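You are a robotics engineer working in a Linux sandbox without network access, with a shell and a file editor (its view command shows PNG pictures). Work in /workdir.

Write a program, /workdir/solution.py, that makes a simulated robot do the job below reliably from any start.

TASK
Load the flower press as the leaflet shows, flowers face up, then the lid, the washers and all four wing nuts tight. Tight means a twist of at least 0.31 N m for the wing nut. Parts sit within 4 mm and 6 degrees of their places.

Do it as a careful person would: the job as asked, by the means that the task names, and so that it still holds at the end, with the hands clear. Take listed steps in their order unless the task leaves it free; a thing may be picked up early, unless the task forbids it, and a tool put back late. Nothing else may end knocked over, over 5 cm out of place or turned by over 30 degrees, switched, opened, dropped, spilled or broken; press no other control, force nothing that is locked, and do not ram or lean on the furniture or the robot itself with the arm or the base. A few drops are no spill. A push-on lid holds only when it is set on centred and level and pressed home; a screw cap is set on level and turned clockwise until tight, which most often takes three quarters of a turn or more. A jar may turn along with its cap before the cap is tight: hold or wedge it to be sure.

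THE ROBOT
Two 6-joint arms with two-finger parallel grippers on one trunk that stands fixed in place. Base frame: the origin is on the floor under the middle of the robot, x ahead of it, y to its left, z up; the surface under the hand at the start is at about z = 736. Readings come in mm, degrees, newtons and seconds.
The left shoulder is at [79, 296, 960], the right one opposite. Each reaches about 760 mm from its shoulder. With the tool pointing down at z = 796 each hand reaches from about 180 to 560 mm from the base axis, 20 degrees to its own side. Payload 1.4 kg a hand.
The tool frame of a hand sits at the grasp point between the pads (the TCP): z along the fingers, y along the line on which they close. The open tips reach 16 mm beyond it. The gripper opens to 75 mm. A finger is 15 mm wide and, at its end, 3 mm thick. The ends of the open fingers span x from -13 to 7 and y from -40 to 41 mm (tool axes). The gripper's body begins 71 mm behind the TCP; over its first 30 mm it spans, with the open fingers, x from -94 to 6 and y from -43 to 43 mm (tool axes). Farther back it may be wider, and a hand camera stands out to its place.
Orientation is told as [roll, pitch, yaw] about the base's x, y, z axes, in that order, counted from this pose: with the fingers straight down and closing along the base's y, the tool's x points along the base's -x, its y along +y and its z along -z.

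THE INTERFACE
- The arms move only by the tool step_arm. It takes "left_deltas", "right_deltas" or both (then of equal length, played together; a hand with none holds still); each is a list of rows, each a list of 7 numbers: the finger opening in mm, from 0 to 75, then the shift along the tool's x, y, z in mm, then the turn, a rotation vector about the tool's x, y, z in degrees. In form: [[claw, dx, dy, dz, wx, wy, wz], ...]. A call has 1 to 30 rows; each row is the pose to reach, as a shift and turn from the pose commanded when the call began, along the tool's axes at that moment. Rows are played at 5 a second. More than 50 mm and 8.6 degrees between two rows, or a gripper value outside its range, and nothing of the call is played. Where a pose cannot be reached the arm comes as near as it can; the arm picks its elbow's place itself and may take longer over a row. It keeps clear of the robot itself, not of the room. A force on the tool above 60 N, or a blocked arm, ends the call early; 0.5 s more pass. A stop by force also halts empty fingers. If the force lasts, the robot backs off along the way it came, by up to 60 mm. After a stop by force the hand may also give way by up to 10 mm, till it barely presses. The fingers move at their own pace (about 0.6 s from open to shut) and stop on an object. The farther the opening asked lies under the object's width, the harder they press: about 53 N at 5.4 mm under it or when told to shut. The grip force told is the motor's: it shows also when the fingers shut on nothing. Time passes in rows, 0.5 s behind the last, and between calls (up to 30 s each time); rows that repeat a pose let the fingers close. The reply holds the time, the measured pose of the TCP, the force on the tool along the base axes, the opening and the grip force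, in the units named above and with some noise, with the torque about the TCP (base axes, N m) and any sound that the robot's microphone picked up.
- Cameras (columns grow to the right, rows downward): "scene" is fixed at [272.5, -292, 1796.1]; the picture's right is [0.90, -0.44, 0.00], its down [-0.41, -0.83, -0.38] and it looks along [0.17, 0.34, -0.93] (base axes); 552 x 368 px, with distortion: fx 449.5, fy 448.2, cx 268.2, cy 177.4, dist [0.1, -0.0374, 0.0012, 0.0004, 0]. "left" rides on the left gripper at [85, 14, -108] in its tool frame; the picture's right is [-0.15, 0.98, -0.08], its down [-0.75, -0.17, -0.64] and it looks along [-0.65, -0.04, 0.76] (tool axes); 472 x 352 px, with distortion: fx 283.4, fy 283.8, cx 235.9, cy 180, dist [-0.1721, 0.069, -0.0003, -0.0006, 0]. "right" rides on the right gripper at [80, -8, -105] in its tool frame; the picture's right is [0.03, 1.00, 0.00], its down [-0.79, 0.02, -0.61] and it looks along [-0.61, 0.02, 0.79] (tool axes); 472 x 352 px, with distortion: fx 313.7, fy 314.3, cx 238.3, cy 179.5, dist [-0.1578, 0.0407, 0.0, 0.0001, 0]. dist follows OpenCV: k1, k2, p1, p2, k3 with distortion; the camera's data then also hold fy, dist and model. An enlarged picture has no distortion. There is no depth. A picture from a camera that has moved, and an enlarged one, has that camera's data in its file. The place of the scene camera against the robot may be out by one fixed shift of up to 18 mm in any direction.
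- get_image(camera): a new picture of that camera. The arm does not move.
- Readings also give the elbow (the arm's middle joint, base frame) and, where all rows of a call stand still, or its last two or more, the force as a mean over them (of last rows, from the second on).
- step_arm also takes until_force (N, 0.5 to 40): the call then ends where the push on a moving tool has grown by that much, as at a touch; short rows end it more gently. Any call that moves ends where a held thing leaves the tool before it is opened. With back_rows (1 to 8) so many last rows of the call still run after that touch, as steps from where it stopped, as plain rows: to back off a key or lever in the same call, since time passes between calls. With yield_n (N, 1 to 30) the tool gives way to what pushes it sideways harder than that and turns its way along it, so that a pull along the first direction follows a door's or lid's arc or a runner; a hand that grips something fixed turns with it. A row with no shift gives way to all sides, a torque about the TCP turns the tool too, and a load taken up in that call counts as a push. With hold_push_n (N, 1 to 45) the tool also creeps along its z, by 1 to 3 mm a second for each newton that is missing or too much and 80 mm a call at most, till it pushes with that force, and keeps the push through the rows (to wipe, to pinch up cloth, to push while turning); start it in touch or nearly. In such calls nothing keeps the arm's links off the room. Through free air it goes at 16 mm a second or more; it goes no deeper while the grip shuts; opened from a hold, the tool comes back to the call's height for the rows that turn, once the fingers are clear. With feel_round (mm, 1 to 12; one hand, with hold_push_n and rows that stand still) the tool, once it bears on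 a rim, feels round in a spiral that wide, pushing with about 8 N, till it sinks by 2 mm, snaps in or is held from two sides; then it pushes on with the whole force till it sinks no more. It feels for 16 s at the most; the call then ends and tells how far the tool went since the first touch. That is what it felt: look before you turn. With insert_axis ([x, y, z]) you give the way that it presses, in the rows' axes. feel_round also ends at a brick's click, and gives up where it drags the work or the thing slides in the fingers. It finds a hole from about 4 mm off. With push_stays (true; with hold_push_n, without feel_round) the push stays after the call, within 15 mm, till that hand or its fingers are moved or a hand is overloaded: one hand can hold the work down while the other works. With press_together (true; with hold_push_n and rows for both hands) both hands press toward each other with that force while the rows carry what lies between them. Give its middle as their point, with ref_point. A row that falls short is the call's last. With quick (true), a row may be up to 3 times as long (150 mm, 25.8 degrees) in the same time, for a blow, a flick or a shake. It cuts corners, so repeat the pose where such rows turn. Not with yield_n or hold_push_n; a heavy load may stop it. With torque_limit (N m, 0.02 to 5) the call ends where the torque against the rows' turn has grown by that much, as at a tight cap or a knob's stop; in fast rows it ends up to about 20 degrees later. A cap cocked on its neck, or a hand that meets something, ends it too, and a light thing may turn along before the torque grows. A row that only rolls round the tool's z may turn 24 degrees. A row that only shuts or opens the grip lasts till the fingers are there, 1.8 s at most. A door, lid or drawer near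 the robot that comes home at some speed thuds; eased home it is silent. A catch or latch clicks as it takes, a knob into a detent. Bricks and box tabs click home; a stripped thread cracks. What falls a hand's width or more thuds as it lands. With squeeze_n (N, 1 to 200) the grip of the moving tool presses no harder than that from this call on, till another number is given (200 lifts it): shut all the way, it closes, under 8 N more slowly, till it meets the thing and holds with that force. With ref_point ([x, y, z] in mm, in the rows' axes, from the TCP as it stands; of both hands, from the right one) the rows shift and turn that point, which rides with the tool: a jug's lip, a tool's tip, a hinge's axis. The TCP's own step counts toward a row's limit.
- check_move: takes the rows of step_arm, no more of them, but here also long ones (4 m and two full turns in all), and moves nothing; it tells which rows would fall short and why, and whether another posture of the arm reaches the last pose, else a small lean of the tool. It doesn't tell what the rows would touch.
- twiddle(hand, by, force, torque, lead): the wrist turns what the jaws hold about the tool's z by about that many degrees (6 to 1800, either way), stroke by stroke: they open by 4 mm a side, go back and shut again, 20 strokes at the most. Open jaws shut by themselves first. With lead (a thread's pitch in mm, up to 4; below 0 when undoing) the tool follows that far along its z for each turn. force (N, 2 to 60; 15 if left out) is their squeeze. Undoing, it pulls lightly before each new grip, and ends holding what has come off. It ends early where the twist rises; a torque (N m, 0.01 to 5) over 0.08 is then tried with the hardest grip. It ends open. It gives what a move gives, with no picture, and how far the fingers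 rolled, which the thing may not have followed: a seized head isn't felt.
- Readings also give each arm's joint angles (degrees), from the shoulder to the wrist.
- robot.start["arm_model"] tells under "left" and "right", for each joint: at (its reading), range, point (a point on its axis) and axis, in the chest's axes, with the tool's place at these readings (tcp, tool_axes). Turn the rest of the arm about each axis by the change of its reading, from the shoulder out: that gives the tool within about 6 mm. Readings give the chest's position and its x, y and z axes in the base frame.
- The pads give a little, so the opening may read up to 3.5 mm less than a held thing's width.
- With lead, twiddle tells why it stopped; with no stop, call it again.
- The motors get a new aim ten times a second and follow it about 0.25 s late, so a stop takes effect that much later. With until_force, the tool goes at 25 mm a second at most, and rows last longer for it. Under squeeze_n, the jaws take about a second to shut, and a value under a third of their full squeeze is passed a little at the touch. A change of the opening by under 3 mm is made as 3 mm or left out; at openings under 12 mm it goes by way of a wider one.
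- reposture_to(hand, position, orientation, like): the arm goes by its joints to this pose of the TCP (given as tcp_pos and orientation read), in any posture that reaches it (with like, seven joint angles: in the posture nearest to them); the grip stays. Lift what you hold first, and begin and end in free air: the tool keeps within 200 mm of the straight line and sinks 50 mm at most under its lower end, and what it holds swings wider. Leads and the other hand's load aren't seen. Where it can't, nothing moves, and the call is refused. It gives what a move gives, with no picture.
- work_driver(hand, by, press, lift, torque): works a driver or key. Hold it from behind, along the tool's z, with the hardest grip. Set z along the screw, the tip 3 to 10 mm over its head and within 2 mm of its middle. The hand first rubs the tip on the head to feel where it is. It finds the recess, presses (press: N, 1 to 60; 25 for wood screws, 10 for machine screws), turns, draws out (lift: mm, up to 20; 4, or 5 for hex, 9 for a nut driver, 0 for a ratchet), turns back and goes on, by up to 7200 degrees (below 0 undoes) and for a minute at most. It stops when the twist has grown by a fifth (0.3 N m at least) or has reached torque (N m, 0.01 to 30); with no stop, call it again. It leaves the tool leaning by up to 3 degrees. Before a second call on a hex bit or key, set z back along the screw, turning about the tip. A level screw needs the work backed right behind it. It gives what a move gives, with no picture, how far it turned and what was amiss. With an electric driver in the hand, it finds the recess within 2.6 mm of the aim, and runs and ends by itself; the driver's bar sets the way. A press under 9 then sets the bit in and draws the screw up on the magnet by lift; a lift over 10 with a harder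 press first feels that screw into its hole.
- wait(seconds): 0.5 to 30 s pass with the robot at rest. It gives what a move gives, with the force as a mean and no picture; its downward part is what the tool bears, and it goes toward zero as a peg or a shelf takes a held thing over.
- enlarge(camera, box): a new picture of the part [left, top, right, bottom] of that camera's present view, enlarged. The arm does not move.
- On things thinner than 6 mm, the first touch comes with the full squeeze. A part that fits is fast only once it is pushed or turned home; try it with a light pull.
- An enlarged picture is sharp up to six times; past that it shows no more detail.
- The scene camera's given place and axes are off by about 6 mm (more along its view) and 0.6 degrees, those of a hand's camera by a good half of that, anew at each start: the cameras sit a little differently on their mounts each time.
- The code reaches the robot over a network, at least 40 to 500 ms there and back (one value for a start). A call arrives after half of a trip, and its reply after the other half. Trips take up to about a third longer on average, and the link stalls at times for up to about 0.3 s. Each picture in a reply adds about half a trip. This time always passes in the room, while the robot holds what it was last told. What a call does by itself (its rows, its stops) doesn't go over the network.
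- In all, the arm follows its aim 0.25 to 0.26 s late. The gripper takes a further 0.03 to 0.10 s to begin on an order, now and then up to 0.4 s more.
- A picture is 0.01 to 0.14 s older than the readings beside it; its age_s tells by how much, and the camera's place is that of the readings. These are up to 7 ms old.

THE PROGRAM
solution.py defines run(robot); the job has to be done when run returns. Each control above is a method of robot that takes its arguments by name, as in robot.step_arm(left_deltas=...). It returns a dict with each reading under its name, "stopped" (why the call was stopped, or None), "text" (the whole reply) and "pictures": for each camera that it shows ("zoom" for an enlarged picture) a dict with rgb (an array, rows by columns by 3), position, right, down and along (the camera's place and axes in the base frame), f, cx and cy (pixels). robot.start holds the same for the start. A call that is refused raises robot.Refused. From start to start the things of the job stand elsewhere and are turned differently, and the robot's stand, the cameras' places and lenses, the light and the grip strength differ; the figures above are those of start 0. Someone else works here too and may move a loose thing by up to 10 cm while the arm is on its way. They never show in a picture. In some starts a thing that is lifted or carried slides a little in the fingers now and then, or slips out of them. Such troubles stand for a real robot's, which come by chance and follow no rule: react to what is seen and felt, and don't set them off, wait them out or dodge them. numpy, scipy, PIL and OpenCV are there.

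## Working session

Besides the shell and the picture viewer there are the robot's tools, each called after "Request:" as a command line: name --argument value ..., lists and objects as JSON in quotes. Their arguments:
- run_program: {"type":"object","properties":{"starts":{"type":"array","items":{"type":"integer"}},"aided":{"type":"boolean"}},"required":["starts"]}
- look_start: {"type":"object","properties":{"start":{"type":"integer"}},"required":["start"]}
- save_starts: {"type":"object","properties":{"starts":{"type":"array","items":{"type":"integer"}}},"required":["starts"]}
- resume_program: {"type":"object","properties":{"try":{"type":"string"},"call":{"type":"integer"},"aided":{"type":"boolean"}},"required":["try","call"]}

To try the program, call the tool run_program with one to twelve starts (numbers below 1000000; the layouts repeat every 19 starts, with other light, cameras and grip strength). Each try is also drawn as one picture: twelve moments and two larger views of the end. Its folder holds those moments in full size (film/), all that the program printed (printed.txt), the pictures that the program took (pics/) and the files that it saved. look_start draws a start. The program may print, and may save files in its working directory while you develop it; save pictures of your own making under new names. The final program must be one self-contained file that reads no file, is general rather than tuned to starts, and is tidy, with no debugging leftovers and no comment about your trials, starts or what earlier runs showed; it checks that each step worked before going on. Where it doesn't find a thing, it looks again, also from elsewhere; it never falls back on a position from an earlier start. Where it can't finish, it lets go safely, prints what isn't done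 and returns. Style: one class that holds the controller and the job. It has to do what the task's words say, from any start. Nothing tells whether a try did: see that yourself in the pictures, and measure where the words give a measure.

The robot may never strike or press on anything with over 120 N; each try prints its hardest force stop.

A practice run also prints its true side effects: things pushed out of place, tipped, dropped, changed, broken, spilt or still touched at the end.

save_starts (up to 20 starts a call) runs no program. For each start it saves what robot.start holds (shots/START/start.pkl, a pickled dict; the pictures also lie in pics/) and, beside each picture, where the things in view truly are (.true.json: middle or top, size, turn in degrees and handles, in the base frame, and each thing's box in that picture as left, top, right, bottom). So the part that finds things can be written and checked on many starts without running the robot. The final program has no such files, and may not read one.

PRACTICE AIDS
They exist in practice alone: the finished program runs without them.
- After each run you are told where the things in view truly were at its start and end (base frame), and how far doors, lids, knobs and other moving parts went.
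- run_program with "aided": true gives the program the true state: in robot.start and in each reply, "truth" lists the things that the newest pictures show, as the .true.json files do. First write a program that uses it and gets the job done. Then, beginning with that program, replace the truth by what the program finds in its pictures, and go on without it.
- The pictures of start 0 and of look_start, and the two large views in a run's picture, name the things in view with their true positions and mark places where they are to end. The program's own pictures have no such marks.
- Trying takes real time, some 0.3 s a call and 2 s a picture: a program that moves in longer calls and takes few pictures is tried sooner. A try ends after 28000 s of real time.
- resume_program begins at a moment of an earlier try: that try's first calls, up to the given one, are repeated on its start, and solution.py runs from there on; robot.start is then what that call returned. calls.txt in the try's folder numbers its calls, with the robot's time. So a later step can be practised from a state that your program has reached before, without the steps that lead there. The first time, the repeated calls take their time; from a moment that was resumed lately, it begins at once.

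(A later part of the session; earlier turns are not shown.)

```bash
cd /workdir && cat src/30_camera.py src/35_shapes.py src/50_fit.py
```

```text
    # ------------------------------------------------------------------ pictures

    @staticmethod
    def camera_pose(picture):
        axes = np.array([picture["right"], picture["down"], picture["along"]]).T
        return pose(rot(rotvec(axes)), picture["position"])

    def look(self, arm=None, points=None):
        """An undistorted picture from a hand or the scene camera, enlarged to frame the points."""
        name = arm.name if arm else "scene"
        lens = self.lenses[name]
        tool = self.hand(arm) if arm else None
        frame = tool @ arm.mount if arm else self.scene_pose
        size = np.array(lens["rgb"].shape[1::-1])
        low, high = np.zeros(2), size
        if points is not None:
            seen = apply(inverse(frame), points)
            flat = np.clip(seen[:, :2] / np.maximum(seen[:, 2:], 10), -1.1, 1.1)
            square = (flat ** 2).sum(1, keepdims=True)
            pixels = flat * (1 + lens["dist"][0] * square + lens["dist"][1] * square ** 2) * lens["f"]
            pixels = np.clip(pixels + [lens["cx"], lens["cy"]], 0, size)
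            span = size * np.clip((np.ptp(pixels, axis=0) / size).max(), 1 / 6, 1)
            low = np.clip((pixels.min(0) + pixels.max(0) - span) / 2, 0, size - span)
            high = low + span
        box = [int(round(edge)) for edge in (*low, *high)]
        picture = self.call("enlarge", camera=name, box=box)["pictures"]["zoom"]
        return Record(rgb=np.asarray(picture["rgb"]), f=picture["f"], frame=frame, tool=tool, name=name,
                      centre=np.array([picture["cx"], picture["cy"]]),
                      angles=self.link_angles(arm) if arm else None, opening=self.opening(arm) if arm else None)

    @staticmethod
    def around(place, radius):
        """Points that span a ball."""
        return np.asarray(place, float) + radius * np.vstack([np.eye(3), -np.eye(3)])

    @staticmethod
    def project(view, points):
        seen = (np.asarray(points, float) - view.frame[:3, 3]) @ view.frame[:3, :3]
        return seen[..., :2] / np.maximum(seen[..., 2:], 1.0) * view.f + view.centre

    @staticmethod
    def rays(view, pixels):
        flat = (np.asarray(pixels, float) - view.centre) / view.f
        return flat @ view.frame[:3, :2].T + view.frame[:3, 2]

    def lift(self, view, pixels, height):
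        """The points at a height that these pixels show."""
        rays = self.rays(view, pixels)
        return view.frame[:3, 3] + rays * (height - view.frame[2, 3]) / rays[..., 2:]

    @staticmethod
    def rectify(view, plane, shape, pitch, image=None):
        """The picture as it lies on a plane: rows along the plane's x, columns along its y."""
        seen = inverse(view.frame) @ plane
        lens = np.array([[view.f, 0, view.centre[0]], [0, view.f, view.centre[1]], [0, 0, 1]])
        warp = lens @ np.c_[seen[:3, 1] * pitch, seen[:3, 0] * pitch, seen[:3, 3]]
        flat = cv2.warpPerspective(view.rgb if image is None else image, warp, tuple(shape[::-1]),
                                   flags=cv2.INTER_LINEAR | cv2.WARP_INVERSE_MAP)
        rows, columns = np.ogrid[:shape[0], :shape[1]]
        flat[warp[2, 0] * columns + warp[2, 1] * rows + warp[2, 2] <= 0] = 0
        return flat

    def tone(self, view):
        """Redness and blueness against the bare table, and the logarithm of the brightness."""
        if not hasattr(view, "tone"):
            red, green, blue = np.log(view.rgb.astype(np.float32) + 10).transpose(2, 0, 1)
            view.tone = np.dstack([red - green, blue - green, (red + green + blue) / 3])
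        return view.tone - self.table_tone.get(view.name, 0)

    def peer(self, arm, place, distance, yaw=None, slant=0):
        """Puts a hand's camera so far from a place, as steeply above it as the arm allows."""
        spot = apply(arm.mount, distance * unit(np.array([0, -0.25, 1])))
        hinge = unit(np.cross(place - arm.shoulder, UP))
        choices = []
        for tilt, turn in product(range(slant, 75, 6), range(-180, 180, 15)):
            tool = pose(rot(hinge * tilt), place) @ self.aimed([0, 0, 0], turn, -24, point=spot)
            q, room = self.solve(arm, tool)
            points = apply(tool, self.hand_points(75))
            if room > 4 and points[:, 2].min() > self.table + 100 and np.abs(points[:, 1]).max() < 600:
                wrong_way = 0 if yaw is None else abs(wrap(turn - yaw, 180))
                choices.append((tilt + wrong_way + 0.04 * np.abs(q - arm.q).sum() - 0.3 * min(room, 20), tool))
        return bool(choices) and self.travel(arm, min(choices, key=lambda choice: choice[0])[1], claw=75)
    # ------------------------------------------------------------------ shapes

    # The kit at a scale of one; each origin is in the middle of the underside.
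    STUDS = np.array([[1, 1], [-1, -1], [1, -1], [-1, 1]]) * [52.1, 29.05]
    BOARD, CARD, LID, WASHER, STUD_TOP, DOWEL_TOP = 19.25, 4.0, 8.75, 3.0, 74.0, 46.2
    THREAD = [(3, 50.5), (3, 72.3), (2, STUD_TOP)]
    WING = [(5.5, 2), (12, 4), (16, 10), (15.6, 17), (10.5, 18), (5.5, 8.3)]
    NUT_RESTS = [(0, 0), (96, 0), (96, -20), (96, 20), (118, 0)]
    TRAY_FLOOR, TRAY_TOP = 3.5, 13.5

    def make_thing(self, kind, frame, face=None):
        if kind == "base":
            parts = [solid([(0, 0, 0), *block(159.1, 95.4, 2, self.BOARD).points]),
                     block(159.1, 95.4, self.BOARD, self.BOARD + 0.02)]
            parts += [post(x, y, *profile) for x, y in self.STUDS
                      for profile in ([(2.66, self.BOARD), (2.66, 50.5)], self.THREAD)]
            parts += [post(x, 0, (3.75, self.BOARD), (3.75, 45.2), (3, self.DOWEL_TOP)) for x in (-65.3, 65.3)]
        elif kind == "stud":
            parts = [post(0, 0, *self.THREAD), post(0, 0, (2, self.STUD_TOP), (2, self.STUD_TOP + 0.02))]
        elif kind == "card":
            parts = [block(120, 50, 0, self.CARD), block(120, 50, self.CARD, self.CARD + 0.02)]
        elif kind == "lid":
            parts = [block(160, 96, 0, self.LID), block(160, 96, self.LID, self.LID + 0.02),
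                     post(0, 0, (11, self.LID), (11, 26.5)), post(0, 0, (11, 26.5), (12.9, 28.5), (12.9, 32.6), (12.4, 33.4))]
            parts += [post(x, y, (3.55, self.LID + 0.02), (3.55, self.LID + 0.04)) for x, y in self.STUDS]
        elif kind == "washer":
            parts = [post(0, 0, (8.5, 0), (9.1, 0.5), (9.1, 2.2), (8.5, self.WASHER))]
            parts += [post(0, 0, (r, self.WASHER), (r, self.WASHER + 0.02)) for r in (4, 8.5)]
        else:
            parts = [post(0, 0, (7.4, 0), (6.1, 9)), post(0, 0, (3.85, 9), (3.85, 9.02))]
            parts += [solid((side * r, y, z) for r, z in self.WING for y in (-1.5, 1.5)) for side in (-1, 1)]
        return Record(kind=kind, face=face, parts=parts, frame=frame, scale=self.scale, rests=[(0, 0)], tried=[],
                      tight=False)

    def make_tray(self, frame, length, width):
        parts = [block(length, width, 0, self.TRAY_FLOOR)]
        for side in (-1, 1):
            parts.append(block(5, width, 0, self.TRAY_TOP, x=side * (length / 2 - 2.5)))
            parts.append(block(length, 5, 0, self.TRAY_TOP, y=side * (width / 2 - 2.5)))
        if frame[1, 3] < 50:
            parts.append(block(8, 0.76 * width, 0, self.TRAY_TOP, x=-14))
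        return Record(kind="tray", face=None, parts=parts, frame=frame, scale=1.0, tried=[])

    def hand_at(self, tool, claw):
        return Record(parts=self.hand_parts(round(claw)), frame=tool, scale=1.0)

    @staticmethod
    @cache
    def hand_parts(claw):
        """The fingers and the gripper's body, in the tool's axes."""
        levels = [(13.8, -5, 3), (-10, -29, 5.5), (-66, -86, 27)]
        fingers = [solid((x, side * (claw / 2 + y), z) for z, back, thick in pair for x in (back, 7.3) for y in (0, thick))
                   for side in (-1, 1) for pair in zip(levels, levels[1:])]
        return fingers + [block(100, 100, -101, -64, x=-44)]

    @staticmethod
    @cache
    def hand_edges(claw):
        z = np.r_[16, 16, 16, 16, 16:-45:-3]
        back = np.r_[3, -1, -5, -9, np.interp(z[4:], [-45, -30, 16], [-70, -50, -12])]
        thick = np.interp(z, [-66, -10, 14], [27, 5.5, 3])
        side = [np.c_[x + 0 * z, claw / 2 + out * thick, z] for x in (7.3, back) for out in (0, 1)]
        body = [(x, y, z) for x, z in ((-100, -68), (6, -66), (72, -88), (105, -110)) for y in (0, 14, 28, 43)]
        side = np.vstack(side + body + [(6, claw / 2 + 27, -66), (-86, claw / 2 + 27, -66)])
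        return np.vstack([side, side * [1, -1, 1]])

    def hand_points(self, claw, held=None):
        """Points on the outside of the hand and of what it holds, in the tool's axes."""
        points = self.hand_edges(round(claw))
        return np.vstack([points, apply(held.grip, self.corners(held))]) if held else points

    @staticmethod
    def corners(thing):
        return np.vstack([part.points for part in thing.parts]) * thing.scale

    @staticmethod
    def hides(thing, eye, points, margin):
        """Which points the thing, grown by a margin, hides from the eye."""
        local = apply(inverse(thing.frame), np.vstack([eye, points])) / thing.scale
        hidden = np.zeros(len(points), bool)
        for part in thing.parts:
            outside = local @ part.planes[:, :3].T + part.planes[:, 3] - margin
            fall = outside[0] - outside[1:] + 1e-9
            enters = np.where(fall > 0, outside[0] / fall, 0).max(1)
            leaves = np.where(fall < 0, outside[0] / fall, 1).min(1)
            hidden |= np.maximum(enters, 0) < np.minimum(leaves, 1)
        return hidden

    def in_sight(self, view, points):
        """Which points lie in the picture and clear of the hand."""
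        pixels = self.project(view, points)
        seen = ((pixels > 3) & (pixels < np.array(view.rgb.shape[1::-1]) - 4)).all(1)
        if view.tool is not None:
            seen &= ~self.hides(self.hand_at(view.tool, view.opening), view.frame[:3, 3], points, 1.0)
        return seen

    @staticmethod
    def outside(thing, places):
        """How far places lie outside a thing's footprint; below zero within."""
        half = np.abs(np.vstack([part.points for part in thing.parts])[:, :2]).max(0) * thing.scale
        local = (np.asarray(places, float)[..., :2] - thing.frame[:2, 3]) @ spin(bearing(thing.frame[:, 0]))[:2, :2]
        beyond = np.abs(local) - half
        return norm(np.maximum(beyond, 0)) + np.minimum(beyond.max(-1), 0)

    def middle(self, thing):
        corners = self.corners(thing)
        return apply(thing.frame, (corners.min(0) + corners.max(0)) / 2)

    @staticmethod
    def distance(thing, points):
        """About how near the nearest of the points comes to a thing; below zero within."""
        local = apply(inverse(thing.frame), points) / thing.scale
        return min((local @ part.planes[:, :3].T + part.planes[:, 3]).max(1).min() for part in thing.parts)

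    def others(self, thing):
        """All known things but this one; what is fitted to the press goes where the press goes."""
        for part in self.fitted:
            if part is not thing:
                part.frame = self.press.frame @ part.seat
        fitted = [part for part in self.fitted if part.kind != "lid"]
        return [other for other in self.things + fitted if other is not thing]
    # ------------------------------------------------------------------ fitting shapes to pictures

    @staticmethod
    def sample(image, pixels):
        """The image's values at these pixels."""
        pixels = np.asarray(pixels, float)
        return np.stack([ndimage.map_coordinates(layer, [pixels[..., 1], pixels[..., 0]], order=1, mode="nearest")
                         for layer in np.atleast_3d(image).transpose(2, 0, 1)], -1)

    def outline(self, thing, view, alone=False):
        """Points on the visible outlines of a thing's parts, and their outward normals in the picture."""
        points, normals = [], []
        for part in thing.parts:
            corners = apply(thing.frame, part.points * thing.scale)
            pixels = self.project(view, corners)
            ring = cv2.convexHull(pixels.astype(np.float32), returnPoints=False).ravel()
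            ring = np.r_[ring, ring[0]]
            sides = np.diff(pixels[ring], axis=0)
            along = np.r_[0, np.cumsum(norm(sides))]
            count = int(np.clip(along[-1] / 5, 14, 500))
            marks = (np.arange(count) + 0.5) * along[-1] / count
            points.append(np.stack([np.interp(marks, along, axis) for axis in corners[ring].T], 1))
            normals.append(unit(sides[np.searchsorted(along, marks) - 1]) @ [[0, -1], [1, 0]])
        points, normals = np.vstack(points), np.vstack(normals)
        seen = self.in_sight(view, points) & ~self.hides(thing, view.frame[:3, 3], points, -0.05)
        for other in [] if alone else self.others(thing):
            if other.kind != "tray" and norm((other.frame - thing.frame)[:3, 3]) < 220:
                seen &= ~self.hides(other, view.frame[:3, 3], points, -0.7)
        return points[seen], normals[seen]

    def edges_near(self, thing, view, reach):
        """For each outline point: how it moves with the thing, and the offsets and strengths of nearby edges."""
        points, normals = self.outline(thing, view)
        pixels = self.project(view, points)
        zoom = view.f / ((points - view.frame[:3, 3]) @ view.frame[:3, 2])
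        step = max(0.6, reach * np.median(zoom) / 16) if len(zoom) else 1.0
        steps = np.arange(-19, 20) * step
        image = blur(view.rgb.astype(np.float32) + 10, max(0.8, 0.7 * step))
        lines = pixels[:, None] + normals[:, None] * steps[:, None]
        sideways = normals[:, None, ::-1] * [1, -1]
        colours = sum(self.sample(image, lines + sideways * aside) for aside in (-2, 0, 2)) / 3
        rise = (colours[:, 4:] - colours[:, :-4]) / ndimage.maximum_filter1d(colours, 11, axis=1)[:, 2:-2]
        change = norm(rise @ [[1.2, 0, 0.13], [-1.2, -1.2, 0.13], [0, 1.2, 0.13]])
        before, here, after = change[:, :-2], change[:, 1:-1], change[:, 2:]
        rest = np.clip((after - before) / (2 * np.abs(2 * here - before - after) + 1e-9), -0.5, 0.5)
        strength = here * ((here > before) & (here >= after))
        flat = (pixels - view.centre) / view.f
        across = np.c_[normals, -(normals * flat).sum(1)] @ view.frame[:3, :3].T
        lever = points - thing.frame[:3, 3]
        slope = np.c_[across, np.radians(np.cross(lever, across)), (lever * across).sum(1), normals]
        return slope, (steps[3:-3] + rest * step) / zoom[:, None], strength, 1 / zoom

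    def fit(self, thing, views, spread, reach=5.0, axes=np.eye(3)):
        """Moves a thing until its outline lies on edges of the pictures; returns the share that does.

        The spread tells how far it may be off: shift and turn in the given axes and, if given, scale.
        """
        spread = np.r_[spread, [0] * (7 - len(spread)), [0.5 * (len(views) > 1)] * 2 * len(views)] + 1e-5
        prior = np.diag(spread ** -2)
        prior[:6, :6] = np.kron(np.eye(2), axes[:3, :3]) @ prior[:6, :6] @ np.kron(np.eye(2), axes[:3, :3].T)
        frame, scale, change, support = thing.frame, thing.scale, np.zeros(len(spread)), 0.0
        for reach in (reach, reach / 2.5, min(reach / 5, 1.0)):
            slopes, offsets, strength, pixel = zip(*(self.edges_near(thing, view, reach) for view in views))
            own = sparse.block_diag([part[:, 7:] for part in slopes]).toarray()
            slope = np.c_[np.vstack(slopes)[:, :7], own]
            offsets, strength, pixel = np.vstack(offsets), np.vstack(strength), np.concatenate(pixel)[:, None]
            if len(slope) < 12:
                return 0.0
            offsets = offsets + (slope[:, :7] @ change[:7])[:, None]
            clear = strength ** 2 / (strength ** 2 + 0.025 ** 2)
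            merit = clear * (strength / (strength.max(1, keepdims=True) + 1e-9)) ** 0.7
            for width in reach * np.geomspace(0.5, 0.15, 10):
                width = np.maximum(width, np.maximum(0.8 * pixel, 0.2))
                miss = offsets - (slope @ change)[:, None]
                near = np.exp(-0.5 * (miss / width) ** 2)
                share = merit * near
                share /= share.sum(1, keepdims=True) + 0.15
                trust = min(1.0, 60 / len(slope)) / np.minimum(width[:, 0], 1.0) ** 2
                normal = slope.T * (share.sum(1) * trust) @ slope + prior
                change += np.linalg.solve(normal, slope.T @ ((share * miss).sum(1) * trust) - prior @ change)
            thing.frame, thing.scale = nudged(frame, change), scale * (1 + change[6])
            support = (clear * near ** 0.25).max(1).mean()
            self.last = (slope, miss, share, near, clear)  # DEV
        return support

    def overhead(self, views, middle, half, pitch, screen=None):
        """One picture of the level plane through a place, from the views without the hand and a screening thing."""
        corner = np.asarray(middle, float) - np.r_[np.broadcast_to(half, 2), 0]
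        shape = (2 * np.broadcast_to(half, 2) / pitch).astype(int)
        tone, weight = np.zeros((*shape, 3), np.float32), np.zeros(shape, np.float32)
        for view in views:
            free = np.ones(view.rgb.shape[:2], np.uint8)
            for thing in filter(None, (self.hand_at(view.tool, view.opening), screen)):
                for part in thing.parts:
                    pixels = self.project(view, apply(thing.frame, part.points * thing.scale))
                    cv2.fillConvexPoly(free, cv2.convexHull(pixels.astype(np.int32)), 0)
            free = cv2.erode(free, disc(view.f / 100), borderValue=1) * np.pad(free[1:-1, 1:-1], 1)
            inside = np.minimum(cv2.distanceTransform(free, cv2.DIST_L2, 3), 60) / 60
            smooth = blur(self.tone(view), max(0.3, 0.4 * pitch * view.f / norm(view.frame[:3, 3] - middle)))
            share = self.rectify(view, pose(None, corner), shape, pitch, inside) ** 3
            tone += self.rectify(view, pose(None, corner), shape, pitch, smooth) * share[..., None]
            weight += share
        eye = views[0].frame[:3, 3] if len(views) == 1 else middle + 5000 * UP
        return Record(rgb=tone, tone=tone / (weight[..., None] + 1e-20), known=weight > 1e-5, name=None, tool=None,
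                      frame=pose(np.array([[0, 1, 0], [1, 0, 0], [0, 0, -1]]), eye),
                      f=(eye[2] - corner[2]) / pitch, centre=(eye - corner)[1::-1] / pitch)

    def press_bulk(self):
        """The room that the press takes up, once it is known."""
        if not self.press:
            return None
        height = self.press.parts[1].points[:, 2].max()
        return Record(parts=[block(163, 99, 0, height)], frame=self.press.frame, scale=self.scale)

    def scan(self, thing, views, stances, half, count=4):
        """Likely poses of a thing within a distance of its last, best first.

        Its outline is slid over the edges in the views, in each of the given poses.
        """
        extent = norm(self.corners(thing)).max()
        pitch = np.clip(max(extent / 40, np.max(half) / 500), 0.5, 2.0)
        level = apply(stances[0], thing.parts[1].points.mean(0))[2]
        low = thing is not self.press and max(frame[2, 3] for frame in stances) < self.table + 17
        top = self.overhead(views, np.r_[thing.frame[:2, 3], level], np.add(half, 1.5 * extent), pitch,
                            low and self.press_bulk())
        image = blur(top.tone * np.float32([1, 1, 0.3]), 0.8)
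        rise = cv2.Sobel(image, cv2.CV_32F, 1, 0) + 1j * cv2.Sobel(image, cv2.CV_32F, 0, 1)
        power = (np.abs(rise) ** 2).sum(2)
        field = (rise ** 2).sum(2) / (cv2.dilate(power, disc(2)) + 0.1 ** 2)
        field *= ndimage.binary_erosion(top.known, iterations=3)
        size = int(1.5 * extent / pitch)
        last, found = thing.frame, []
        for thing.frame in stances:
            points, normals = self.outline(thing, top, alone=True)
            anchor = self.project(top, np.r_[thing.frame[:2, 3], level])
            cells = np.clip((self.project(top, points) - anchor).round().astype(int) + size, 0, 2 * size)
            kernel = np.zeros((2 * size + 1,) * 2, np.complex64)
            np.add.at(kernel, tuple(cells.T[::-1]), (normals @ [1, 1j]) ** 2 / len(points))
            score = cv2.filter2D(field.real, -1, kernel.real) + cv2.filter2D(field.imag, -1, kernel.imag)
            for row, column in np.argwhere((score == cv2.dilate(score, np.ones((9, 9)))) & (score > 0.12)):
                place = self.lift(top, [column, row], level)
                if (np.abs(place[:2] - last[:2, 3]) < half).all():
                    found.append((score[row, column], pose(thing.frame, np.r_[place[:2], thing.frame[2, 3]])))
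        best = []
        for score, thing.frame in sorted(found, key=lambda pair: -pair[0]):
            if len(best) < count and not self.clashes(thing):
                if all(self.apart(thing, thing.frame, other) > 0.2 * extent for _, other in best):
                    best.append((score, thing.frame))
        thing.frame = last
        return best

    def apart(self, thing, first, second):
        """How far a thing's ends are from each other in two poses, a half turn not counted."""
        reach = np.abs(self.corners(thing)).max(0) * [thing.kind != "washer", 0, 1]
        ends = np.array([reach, [0, 0, 0], reach * [-1, 1, 1]])
        return min(norm(apply(first, ends) - apply(second, order)).max() for order in (ends, ends[::-1]))
```

```bash
cd /workdir && cat src/55_find.py && cat src/90_job.py
```

```text
    # ------------------------------------------------------------------ finding things

    KIT = {"lid": 1, "base": 1, "card": 7, "nut": 4, "washer": 4}
    WORKPLACE = np.array([460.0, 60.0]), np.array([320.0, 540.0])

    def survey(self, rows, arms):
        """Pictures of the table from above, in rows at these distances from the robot."""
        views = []
        for arm in arms:
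            columns = range(530, 50, -90) if arm is self.left else range(0, -400, -95)
            for number, x in enumerate(rows):
                for y in columns[::(-1) ** number]:
                    self.peer(arm, np.array([x, y, self.table]), 340, 90)
                    views.append(self.look(arm))
        return views

    def loose(self, kind):
        return [thing for thing in self.things if thing.kind == kind]

    def find_trays(self, views):
        """The two blue trays, the left one first."""
        top = self.overhead(views, np.array([480, 60, self.table + self.TRAY_TOP]), (320, 580), 2.0)
        blue = blur(top.tone[..., 1] - top.tone[..., 0], 0.7)
        level = 0.6 * np.percentile(blue[top.known], 93)
        found = []
        for contour in cv2.findContours((blue > level).astype(np.uint8), cv2.RETR_EXTERNAL, cv2.CHAIN_APPROX_NONE)[0]:
            box = cv2.minAreaRect(contour)
            if 105 < min(box[1]) and max(box[1]) < 175:
                corners = self.lift(top, cv2.boxPoints(box), self.table + self.TRAY_TOP)
                frame = pose(spin(wrap(bearing(corners[1] - corners[0]), 90)), np.r_[corners.mean(0)[:2], self.table])
                found.append(self.make_tray(frame, *np.ptp(apply(inverse(frame), corners), axis=0)[:2]))
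        return sorted(found, key=lambda tray: -tray.frame[1, 3])

    def guesses(self, kind, views):
        """Things of a kind that the pictures may show anywhere on the table, the likeliest first."""
        middle, half = self.WORKPLACE
        if kind == "nut":
            top = self.overhead(views, np.r_[middle, self.table + 8], half, 1.5, self.press_bulk())
            yellow = -blur(top.tone[..., 1], 1)
            yellow -= np.maximum(cv2.morphologyEx(yellow, cv2.MORPH_OPEN, disc(9)), -0.25)
            mass = blur(np.maximum(yellow - 0.08, 0) * (top.tone[..., 0] > -0.15), 5)
            peaks = np.argwhere((mass == cv2.dilate(mass, disc(9))) & (mass > 0.015))
            places = self.lift(top, peaks[np.argsort(-mass[tuple(peaks.T)]), ::-1], self.table + 8)
            return [self.make_thing(kind, pose(None, place - 8 * UP)) for place in places if place[0] < 655][:16]
        thing = self.make_thing(kind, pose(None, np.r_[middle, self.table + self.TRAY_TOP * (kind != "base")]))
        stances = [pose(spin(yaw), thing.frame[:3, 3]) for yaw in range(0, 180, 180 if kind == "washer" else 4)]
        found, unsized = [], kind in ("lid", "card") and not self.press
        for score, frame in self.scan(thing, views, stances, half, 6 + 3 * self.KIT[kind]):
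            thing = self.make_thing(kind, frame)
            corners = apply(frame, self.corners(thing))
            best = sorted(views, key=lambda view: norm(view.frame[:3, 3] - frame[:3, 3])
                          - 200 * self.in_sight(view, corners).mean())
            found.append((score + self.fit(thing, best[:2], [3, 3, 1, 0, 0, 3, 0.02 * unsized]), thing))
        self.dbg = found  # DEV
        return [thing for merit, thing in sorted(found, key=lambda pair: -pair[0]) if merit > 0.7]

    def clashes(self, thing):
        """Whether a thing would be where another is known to be."""
        place = self.middle(thing)
        for other in self.things if thing is self.press else self.others(thing):
            if other is thing or (thing is self.press and other.frame[2, 3] > self.table + 17):
                continue
            if other.kind == "tray" and thing.kind != "base":
                continue
            if other.kind in ("nut", "washer"):
                if thing.kind in ("nut", "washer") and norm((self.middle(other) - place)[:2]) < 11:
                    return True
            elif self.outside(other, place) < {"nut": -3, "washer": -3, "card": 12}.get(thing.kind, 25):
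                if place[2] < self.top_of(other) + 0.5 or thing.kind in ("base", "lid"):
                    return True
        return False

    def stances(self, thing, heights):
        """Poses in which a thing may rest at its place, on ground of these heights."""
        step = {"washer": 180, "nut": 12}.get(thing.kind, 4)
        turns = [spin(yaw) @ rot([tilt, 0, 0]) @ spin(roll)
                 for tilt, roll in thing.rests for yaw in range(0, 360 if tilt else 180, step)]
        return [self.resting(thing, turn, np.r_[self.middle(thing)[:2], height]) for height in heights for turn in turns]

    def resting(self, thing, turn, place):
        """The pose in which a thing, turned so, has its middle above a place and its lowest point level with it."""
        corners = self.corners(thing) @ turn.T
        return pose(turn, place - np.r_[(corners.min(0) + corners.max(0))[:2] / 2, corners[:, 2].min()])

    def underside(self, thing):
        """The height of the ground on which a thing rests."""
        lowest = apply(thing.frame, self.corners(thing))[:, 2].min()
        return min(self.grounds(thing), key=lambda height: abs(height - lowest))

    def grounds(self, thing):
        """The heights at which a thing may have come to rest at its place."""
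        heights, bare = [], True
        for other in self.others(thing) if thing.kind not in ("base", "tray") else []:
            beyond = self.outside(other, self.middle(thing))
            if other.kind == "tray" and beyond < 5:
                levels = {"nut": [self.TRAY_FLOOR], "washer": [self.TRAY_TOP, self.TRAY_FLOOR]}
                heights += [self.table + level for level in levels.get(thing.kind, [self.TRAY_TOP])]
                bare &= beyond > -5
            elif other.kind in ("base", "lid", "card") and beyond < 0:
                heights.append(self.top_of(other))
        return heights + [self.table] * bool(bare)

    @staticmethod
    def top_of(thing):
        return apply(thing.frame, thing.parts[1].points * thing.scale)[:, 2].mean()

    def read_face(self, card, view):
        """What a card shows, or None; turns its +x toward the flower's head or the fern's tip."""
        def detail(image):
            fine, coarse = (blur(image * seen, sigma) / (blur(seen, sigma) + 1e-6) for sigma in (2.5, 5))
            return np.float32(np.tanh(8 * (fine - coarse)) * seen)

        top = self.overhead([view], self.middle(card), 70, 1.0)
        x, y = np.mgrid[-56:57, -22:23]
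        pixels = self.project(top, apply(card.frame, np.dstack([x, y, 0 * x + self.CARD]) * card.scale))
        seen, tone = self.sample(1.0 * top.known, pixels)[..., 0].round(), self.sample(top.tone, pixels)
        if hasattr(view, 'dev'): seen, tone = view.dev  # DEV
        if seen.mean() < 0.6:
            return None
        leaves = 1.0 * (np.hypot((x + 11.5 + 8.5 * np.sign(y)) / 1.4, np.abs(y) - 8) < 5)
        petals = np.abs(np.hypot(x - 33, y) - 9.5) < 5.5
        drawings = {"daisy": leaves - petals / 2, "pansy": leaves + petals, "fern": (x > -37) & (9 * np.abs(y) < 52 - x)}
        darkness = np.pad(detail(-tone[..., 2]), 6)
        likeness, face, way = max(
            (cv2.matchTemplate(darkness, detail(drawing[::way, ::way]), cv2.TM_CCORR_NORMED).max(), face, way)
            for face, drawing in drawings.items() for way in (1, -1))
        colours = tone[seen > 0][:, :2]
        paper = np.median(colours, axis=0)
        self.dbg = likeness, paper[0] - paper[1], np.percentile(norm(colours - paper), 92), np.linalg.norm(darkness), way  # DEV
        if likeness > 0.58:
            card.frame = card.frame @ pose(spin(90 - 90 * way))
            return face
        return "spacer" if paper[0] > paper[1] and np.percentile(norm(colours - paper), 92) < 0.2 else None

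    def looks_right(self, thing, view):
        """Whether a thing has its own colour where it is taken to be."""
        if thing.kind == "card":
            face = self.read_face(thing, view)
            thing.face = thing.face or face
            return face is not None and face == thing.face
        if thing.kind not in ("nut", "washer"):
            return True
        pixels = self.project(view, apply(thing.frame, self.corners(thing)))
        blue = np.percentile(self.sample(self.tone(view), 0.8 * pixels[:, None] + 0.2 * pixels[::5])[..., 1], 15)
        self.dbg = blue  # DEV
        return (blue < -0.2) == (thing.kind == "nut")

    def spot(self, thing, views, half=18, heights=None):
        """Finds a thing near its last place in close pictures; tells whether it is there."""
        last, found = thing.frame, []
        small = thing.kind in ("nut", "washer")
        tilt = {"lid": 1.5, "nut": 3.0}.get(thing.kind, 0.0)
        stances = self.stances(thing, heights or [self.underside(thing)])
        for score, frame in self.scan(thing, views[:1], stances, half, 6):
            reversed_ = frame[2, 2] > 0.5 and frame[:, 0] @ last[:, 0] < 0
            thing.frame = frame @ pose(spin(180 * reversed_))
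            support = self.fit(thing, views, [2, 2, 0.3, tilt, tilt, 4], 3 if small else 5)
            print('   spot', thing.kind, '%.2f %.2f' % (score, support), self.middle(thing), '%.0f %.0f' % (bearing(thing.frame[:, 0]), lean(thing.frame))) if not found else 0  # DEV
            sure = support > max(0.58, small * (0.95 - score))
            if sure and not self.clashes(thing) and any(self.looks_right(thing, view) for view in views):
                found.append((support + score, thing.frame))
        thing.frame = max(found, key=lambda pair: pair[0])[1] if found else last
        return bool(found)

    def close_up(self, arm, thing, margin=22):
        return self.look(arm, self.around(self.middle(thing), np.abs(self.corners(thing)[:, 0]).max() + margin))

    def inspect(self, arm, thing, half=18):
        """Looks at a thing from above and from aside; tells whether it is within a distance of its place."""
        views = []
        for yaw, slant in ((90, 0), (0, 24)):
            self.peer(arm, self.middle(thing), 265 + half, yaw, slant)
            views.append(self.close_up(arm, thing, half + 6))
        if thing.kind == "nut":
            thing.rests = self.NUT_RESTS
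        there = any(self.spot(thing, order, half, self.grounds(thing)) for order in (views, views[::-1]))
        tilt = min((tilt for tilt, _ in thing.rests), key=lambda tilt: abs(tilt - lean(thing.frame)))
        thing.rests = [rest for rest in thing.rests if rest[0] == tilt]
        return there

    def forget(self, thing):
        self.things = [other for other in self.things if other is not thing]

    def nearer_arm(self, place):
        return min(self.arms, key=lambda arm: norm(place[:2] - arm.shoulder[:2]))

    def take_stock(self, kinds, rows, arms=None):
        """Looks over the table for the trays and for the missing things of these kinds."""
        views = self.survey(rows, arms or self.arms)
        for tray in self.find_trays(views):
            known = [other for other in self.loose("tray") if self.outside(other, tray.frame[:3, 3]) < 50]
            if known:
                self.relocate(known[0], tray.frame)
            else:
                self.things.append(tray)
        for kind in kinds:
            wanted = self.KIT[kind] - sum(thing.kind == kind for thing in self.fitted)
            on_lid = [self.make_thing(kind, self.press.frame @ pose(None, [x, y, 60]))
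                      for x, y in product((-52, 0, 52), (-20, 20)) if self.on_press("lid")]
            for thing in self.guesses(kind, views) + on_lid if len(self.loose(kind)) < wanted else []:
                if len(self.loose(kind)) < wanted and not self.clashes(thing):
                    if self.inspect(self.nearer_arm(self.middle(thing)), thing, 25):
                        self.things.append(thing)
            if kind == "card" and self.loose(kind) and not self.press:
                self.rescale(np.median([card.scale for card in self.loose(kind)]) - 0.01)

    def rescale(self, scale):
        self.scale = scale
        for thing in self.things:
            if thing.kind != "tray":
                thing.scale = scale
    # ------------------------------------------------------------------ the job

    def get_to_know(self):
        self.faces = self.read_leaflet()
        for rows in ((490,), (330, 560)):
            if len(self.loose("tray")) < 2 or any(len(self.loose(kind)) < self.KIT[kind] for kind in list(self.KIT)[:4]):
                self.take_stock(["lid", "card", "base", "nut"], rows)
        if not self.loose("base") or len(self.loose("tray")) < 2:
            raise RuntimeError("the press and its two trays were not found")
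        self.press = self.loose("base")[0]
        self.card_tray = max(self.loose("tray"), key=lambda tray: tray.frame[1, 3])
        self.tray_home = self.card_tray.frame

    def arrange(self):
        site = self.press_site(*self.FOR_LOADING)
        print('site', site[:2, 3], bearing(site[:, 0]))  # DEV
        self.shift_tray(self.card_tray, self.tray_berth(self.card_tray, site))
        for _ in range(3):
            self.shift_press(site)
            if self.measure_press():
                return
        raise RuntimeError("the press could not be measured")

    def load_cards(self):
        for number, face in enumerate(self.faces):
            if number >= len(self.on_press("card")):
                self.install("card", (0, 0, self.BOARD + number * self.CARD), face)
        self.shift_tray(self.card_tray, self.tray_home)

    def on_press(self, kind):
        return [part for part in self.fitted if part.kind == kind]

    def fill_studs(self, kind, height):
        """Sets a part of a kind on each stud that has none."""
        for stud in self.STUDS:
            if all(norm(part.seat[:2, 3] - stud) > 20 for part in self.on_press(kind)):
                self.install(kind, (*stud, height))

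    def close_press(self):
        stack = self.BOARD + len(self.faces) * self.CARD
        if not self.on_press("lid"):  # DEV
          self.install("lid", (0, 0, stack))  # DEV
        # FINAL self.install("lid", (0, 0, stack))
        self.fill_studs("washer", stack + self.LID)

    def nuts_of(self, arm):
        """The nuts on a hand's half of the press that are not yet tight."""
        return [nut for nut in self.on_press("nut")
                if nut.seat[0, 3] * self.press.frame[1, 0] * arm.side > 0 and not nut.tight]

    def fasten(self):
        """Sets the nuts on, runs them all down and then tightens them."""
        for _ in range(3):
            self.fill_studs("nut", self.STARTED)
            site = self.press_site(*self.FOR_TURNING)
            self.shift_press(site)
            for work, arm in ((self.run_down, self.right), (self.run_down, self.left),
                              (self.tighten, self.left), (self.tighten, self.right)):
                for nut in self.nuts_of(arm):
                    self.shift_press(site)
                    work(arm, nut)
                    self.mark(work.__name__)  # DEV
            if sum(nut.tight for nut in self.on_press("nut")) == len(self.STUDS):
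                return
        raise RuntimeError("a wing nut does not stay on its stud")

    def withdraw(self):
        """Sets down what is still held and takes both hands clear."""
        for arm in sorted(self.arms, key=lambda arm: (arm.held is not None, -lean(self.hand(arm)))):
            if arm.held:
                self.put_down(arm, arm.held.taken_at)
            elif arm.claw == 0 and self.opening(arm) > 1.2:
                self.let_go(arm)
            self.park(arm)

    def do_job(self):
        steps = [(self.calibrate, "measuring the arms"), (self.get_to_know, "finding the parts"),
                 (self.arrange, "bringing the work within reach"), (self.load_cards, "stacking the cards"),
                 (self.close_press, "putting on the lid and the washers"), (self.fasten, "tightening the wing nuts")]
        try:
            while steps:
                steps[0][0]()
                steps.pop(0)
            print("The press is loaded and its four wing nuts are tight.")
        except (RuntimeError, ValueError, self.robot.Refused) as trouble:
            print(f"Stopped because {trouble}. Not done: {', '.join(name for _, name in steps)}.")
        with suppress(self.robot.Refused):
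            self.withdraw()


def run(robot):
    FlowerPress(robot).do_job()
```

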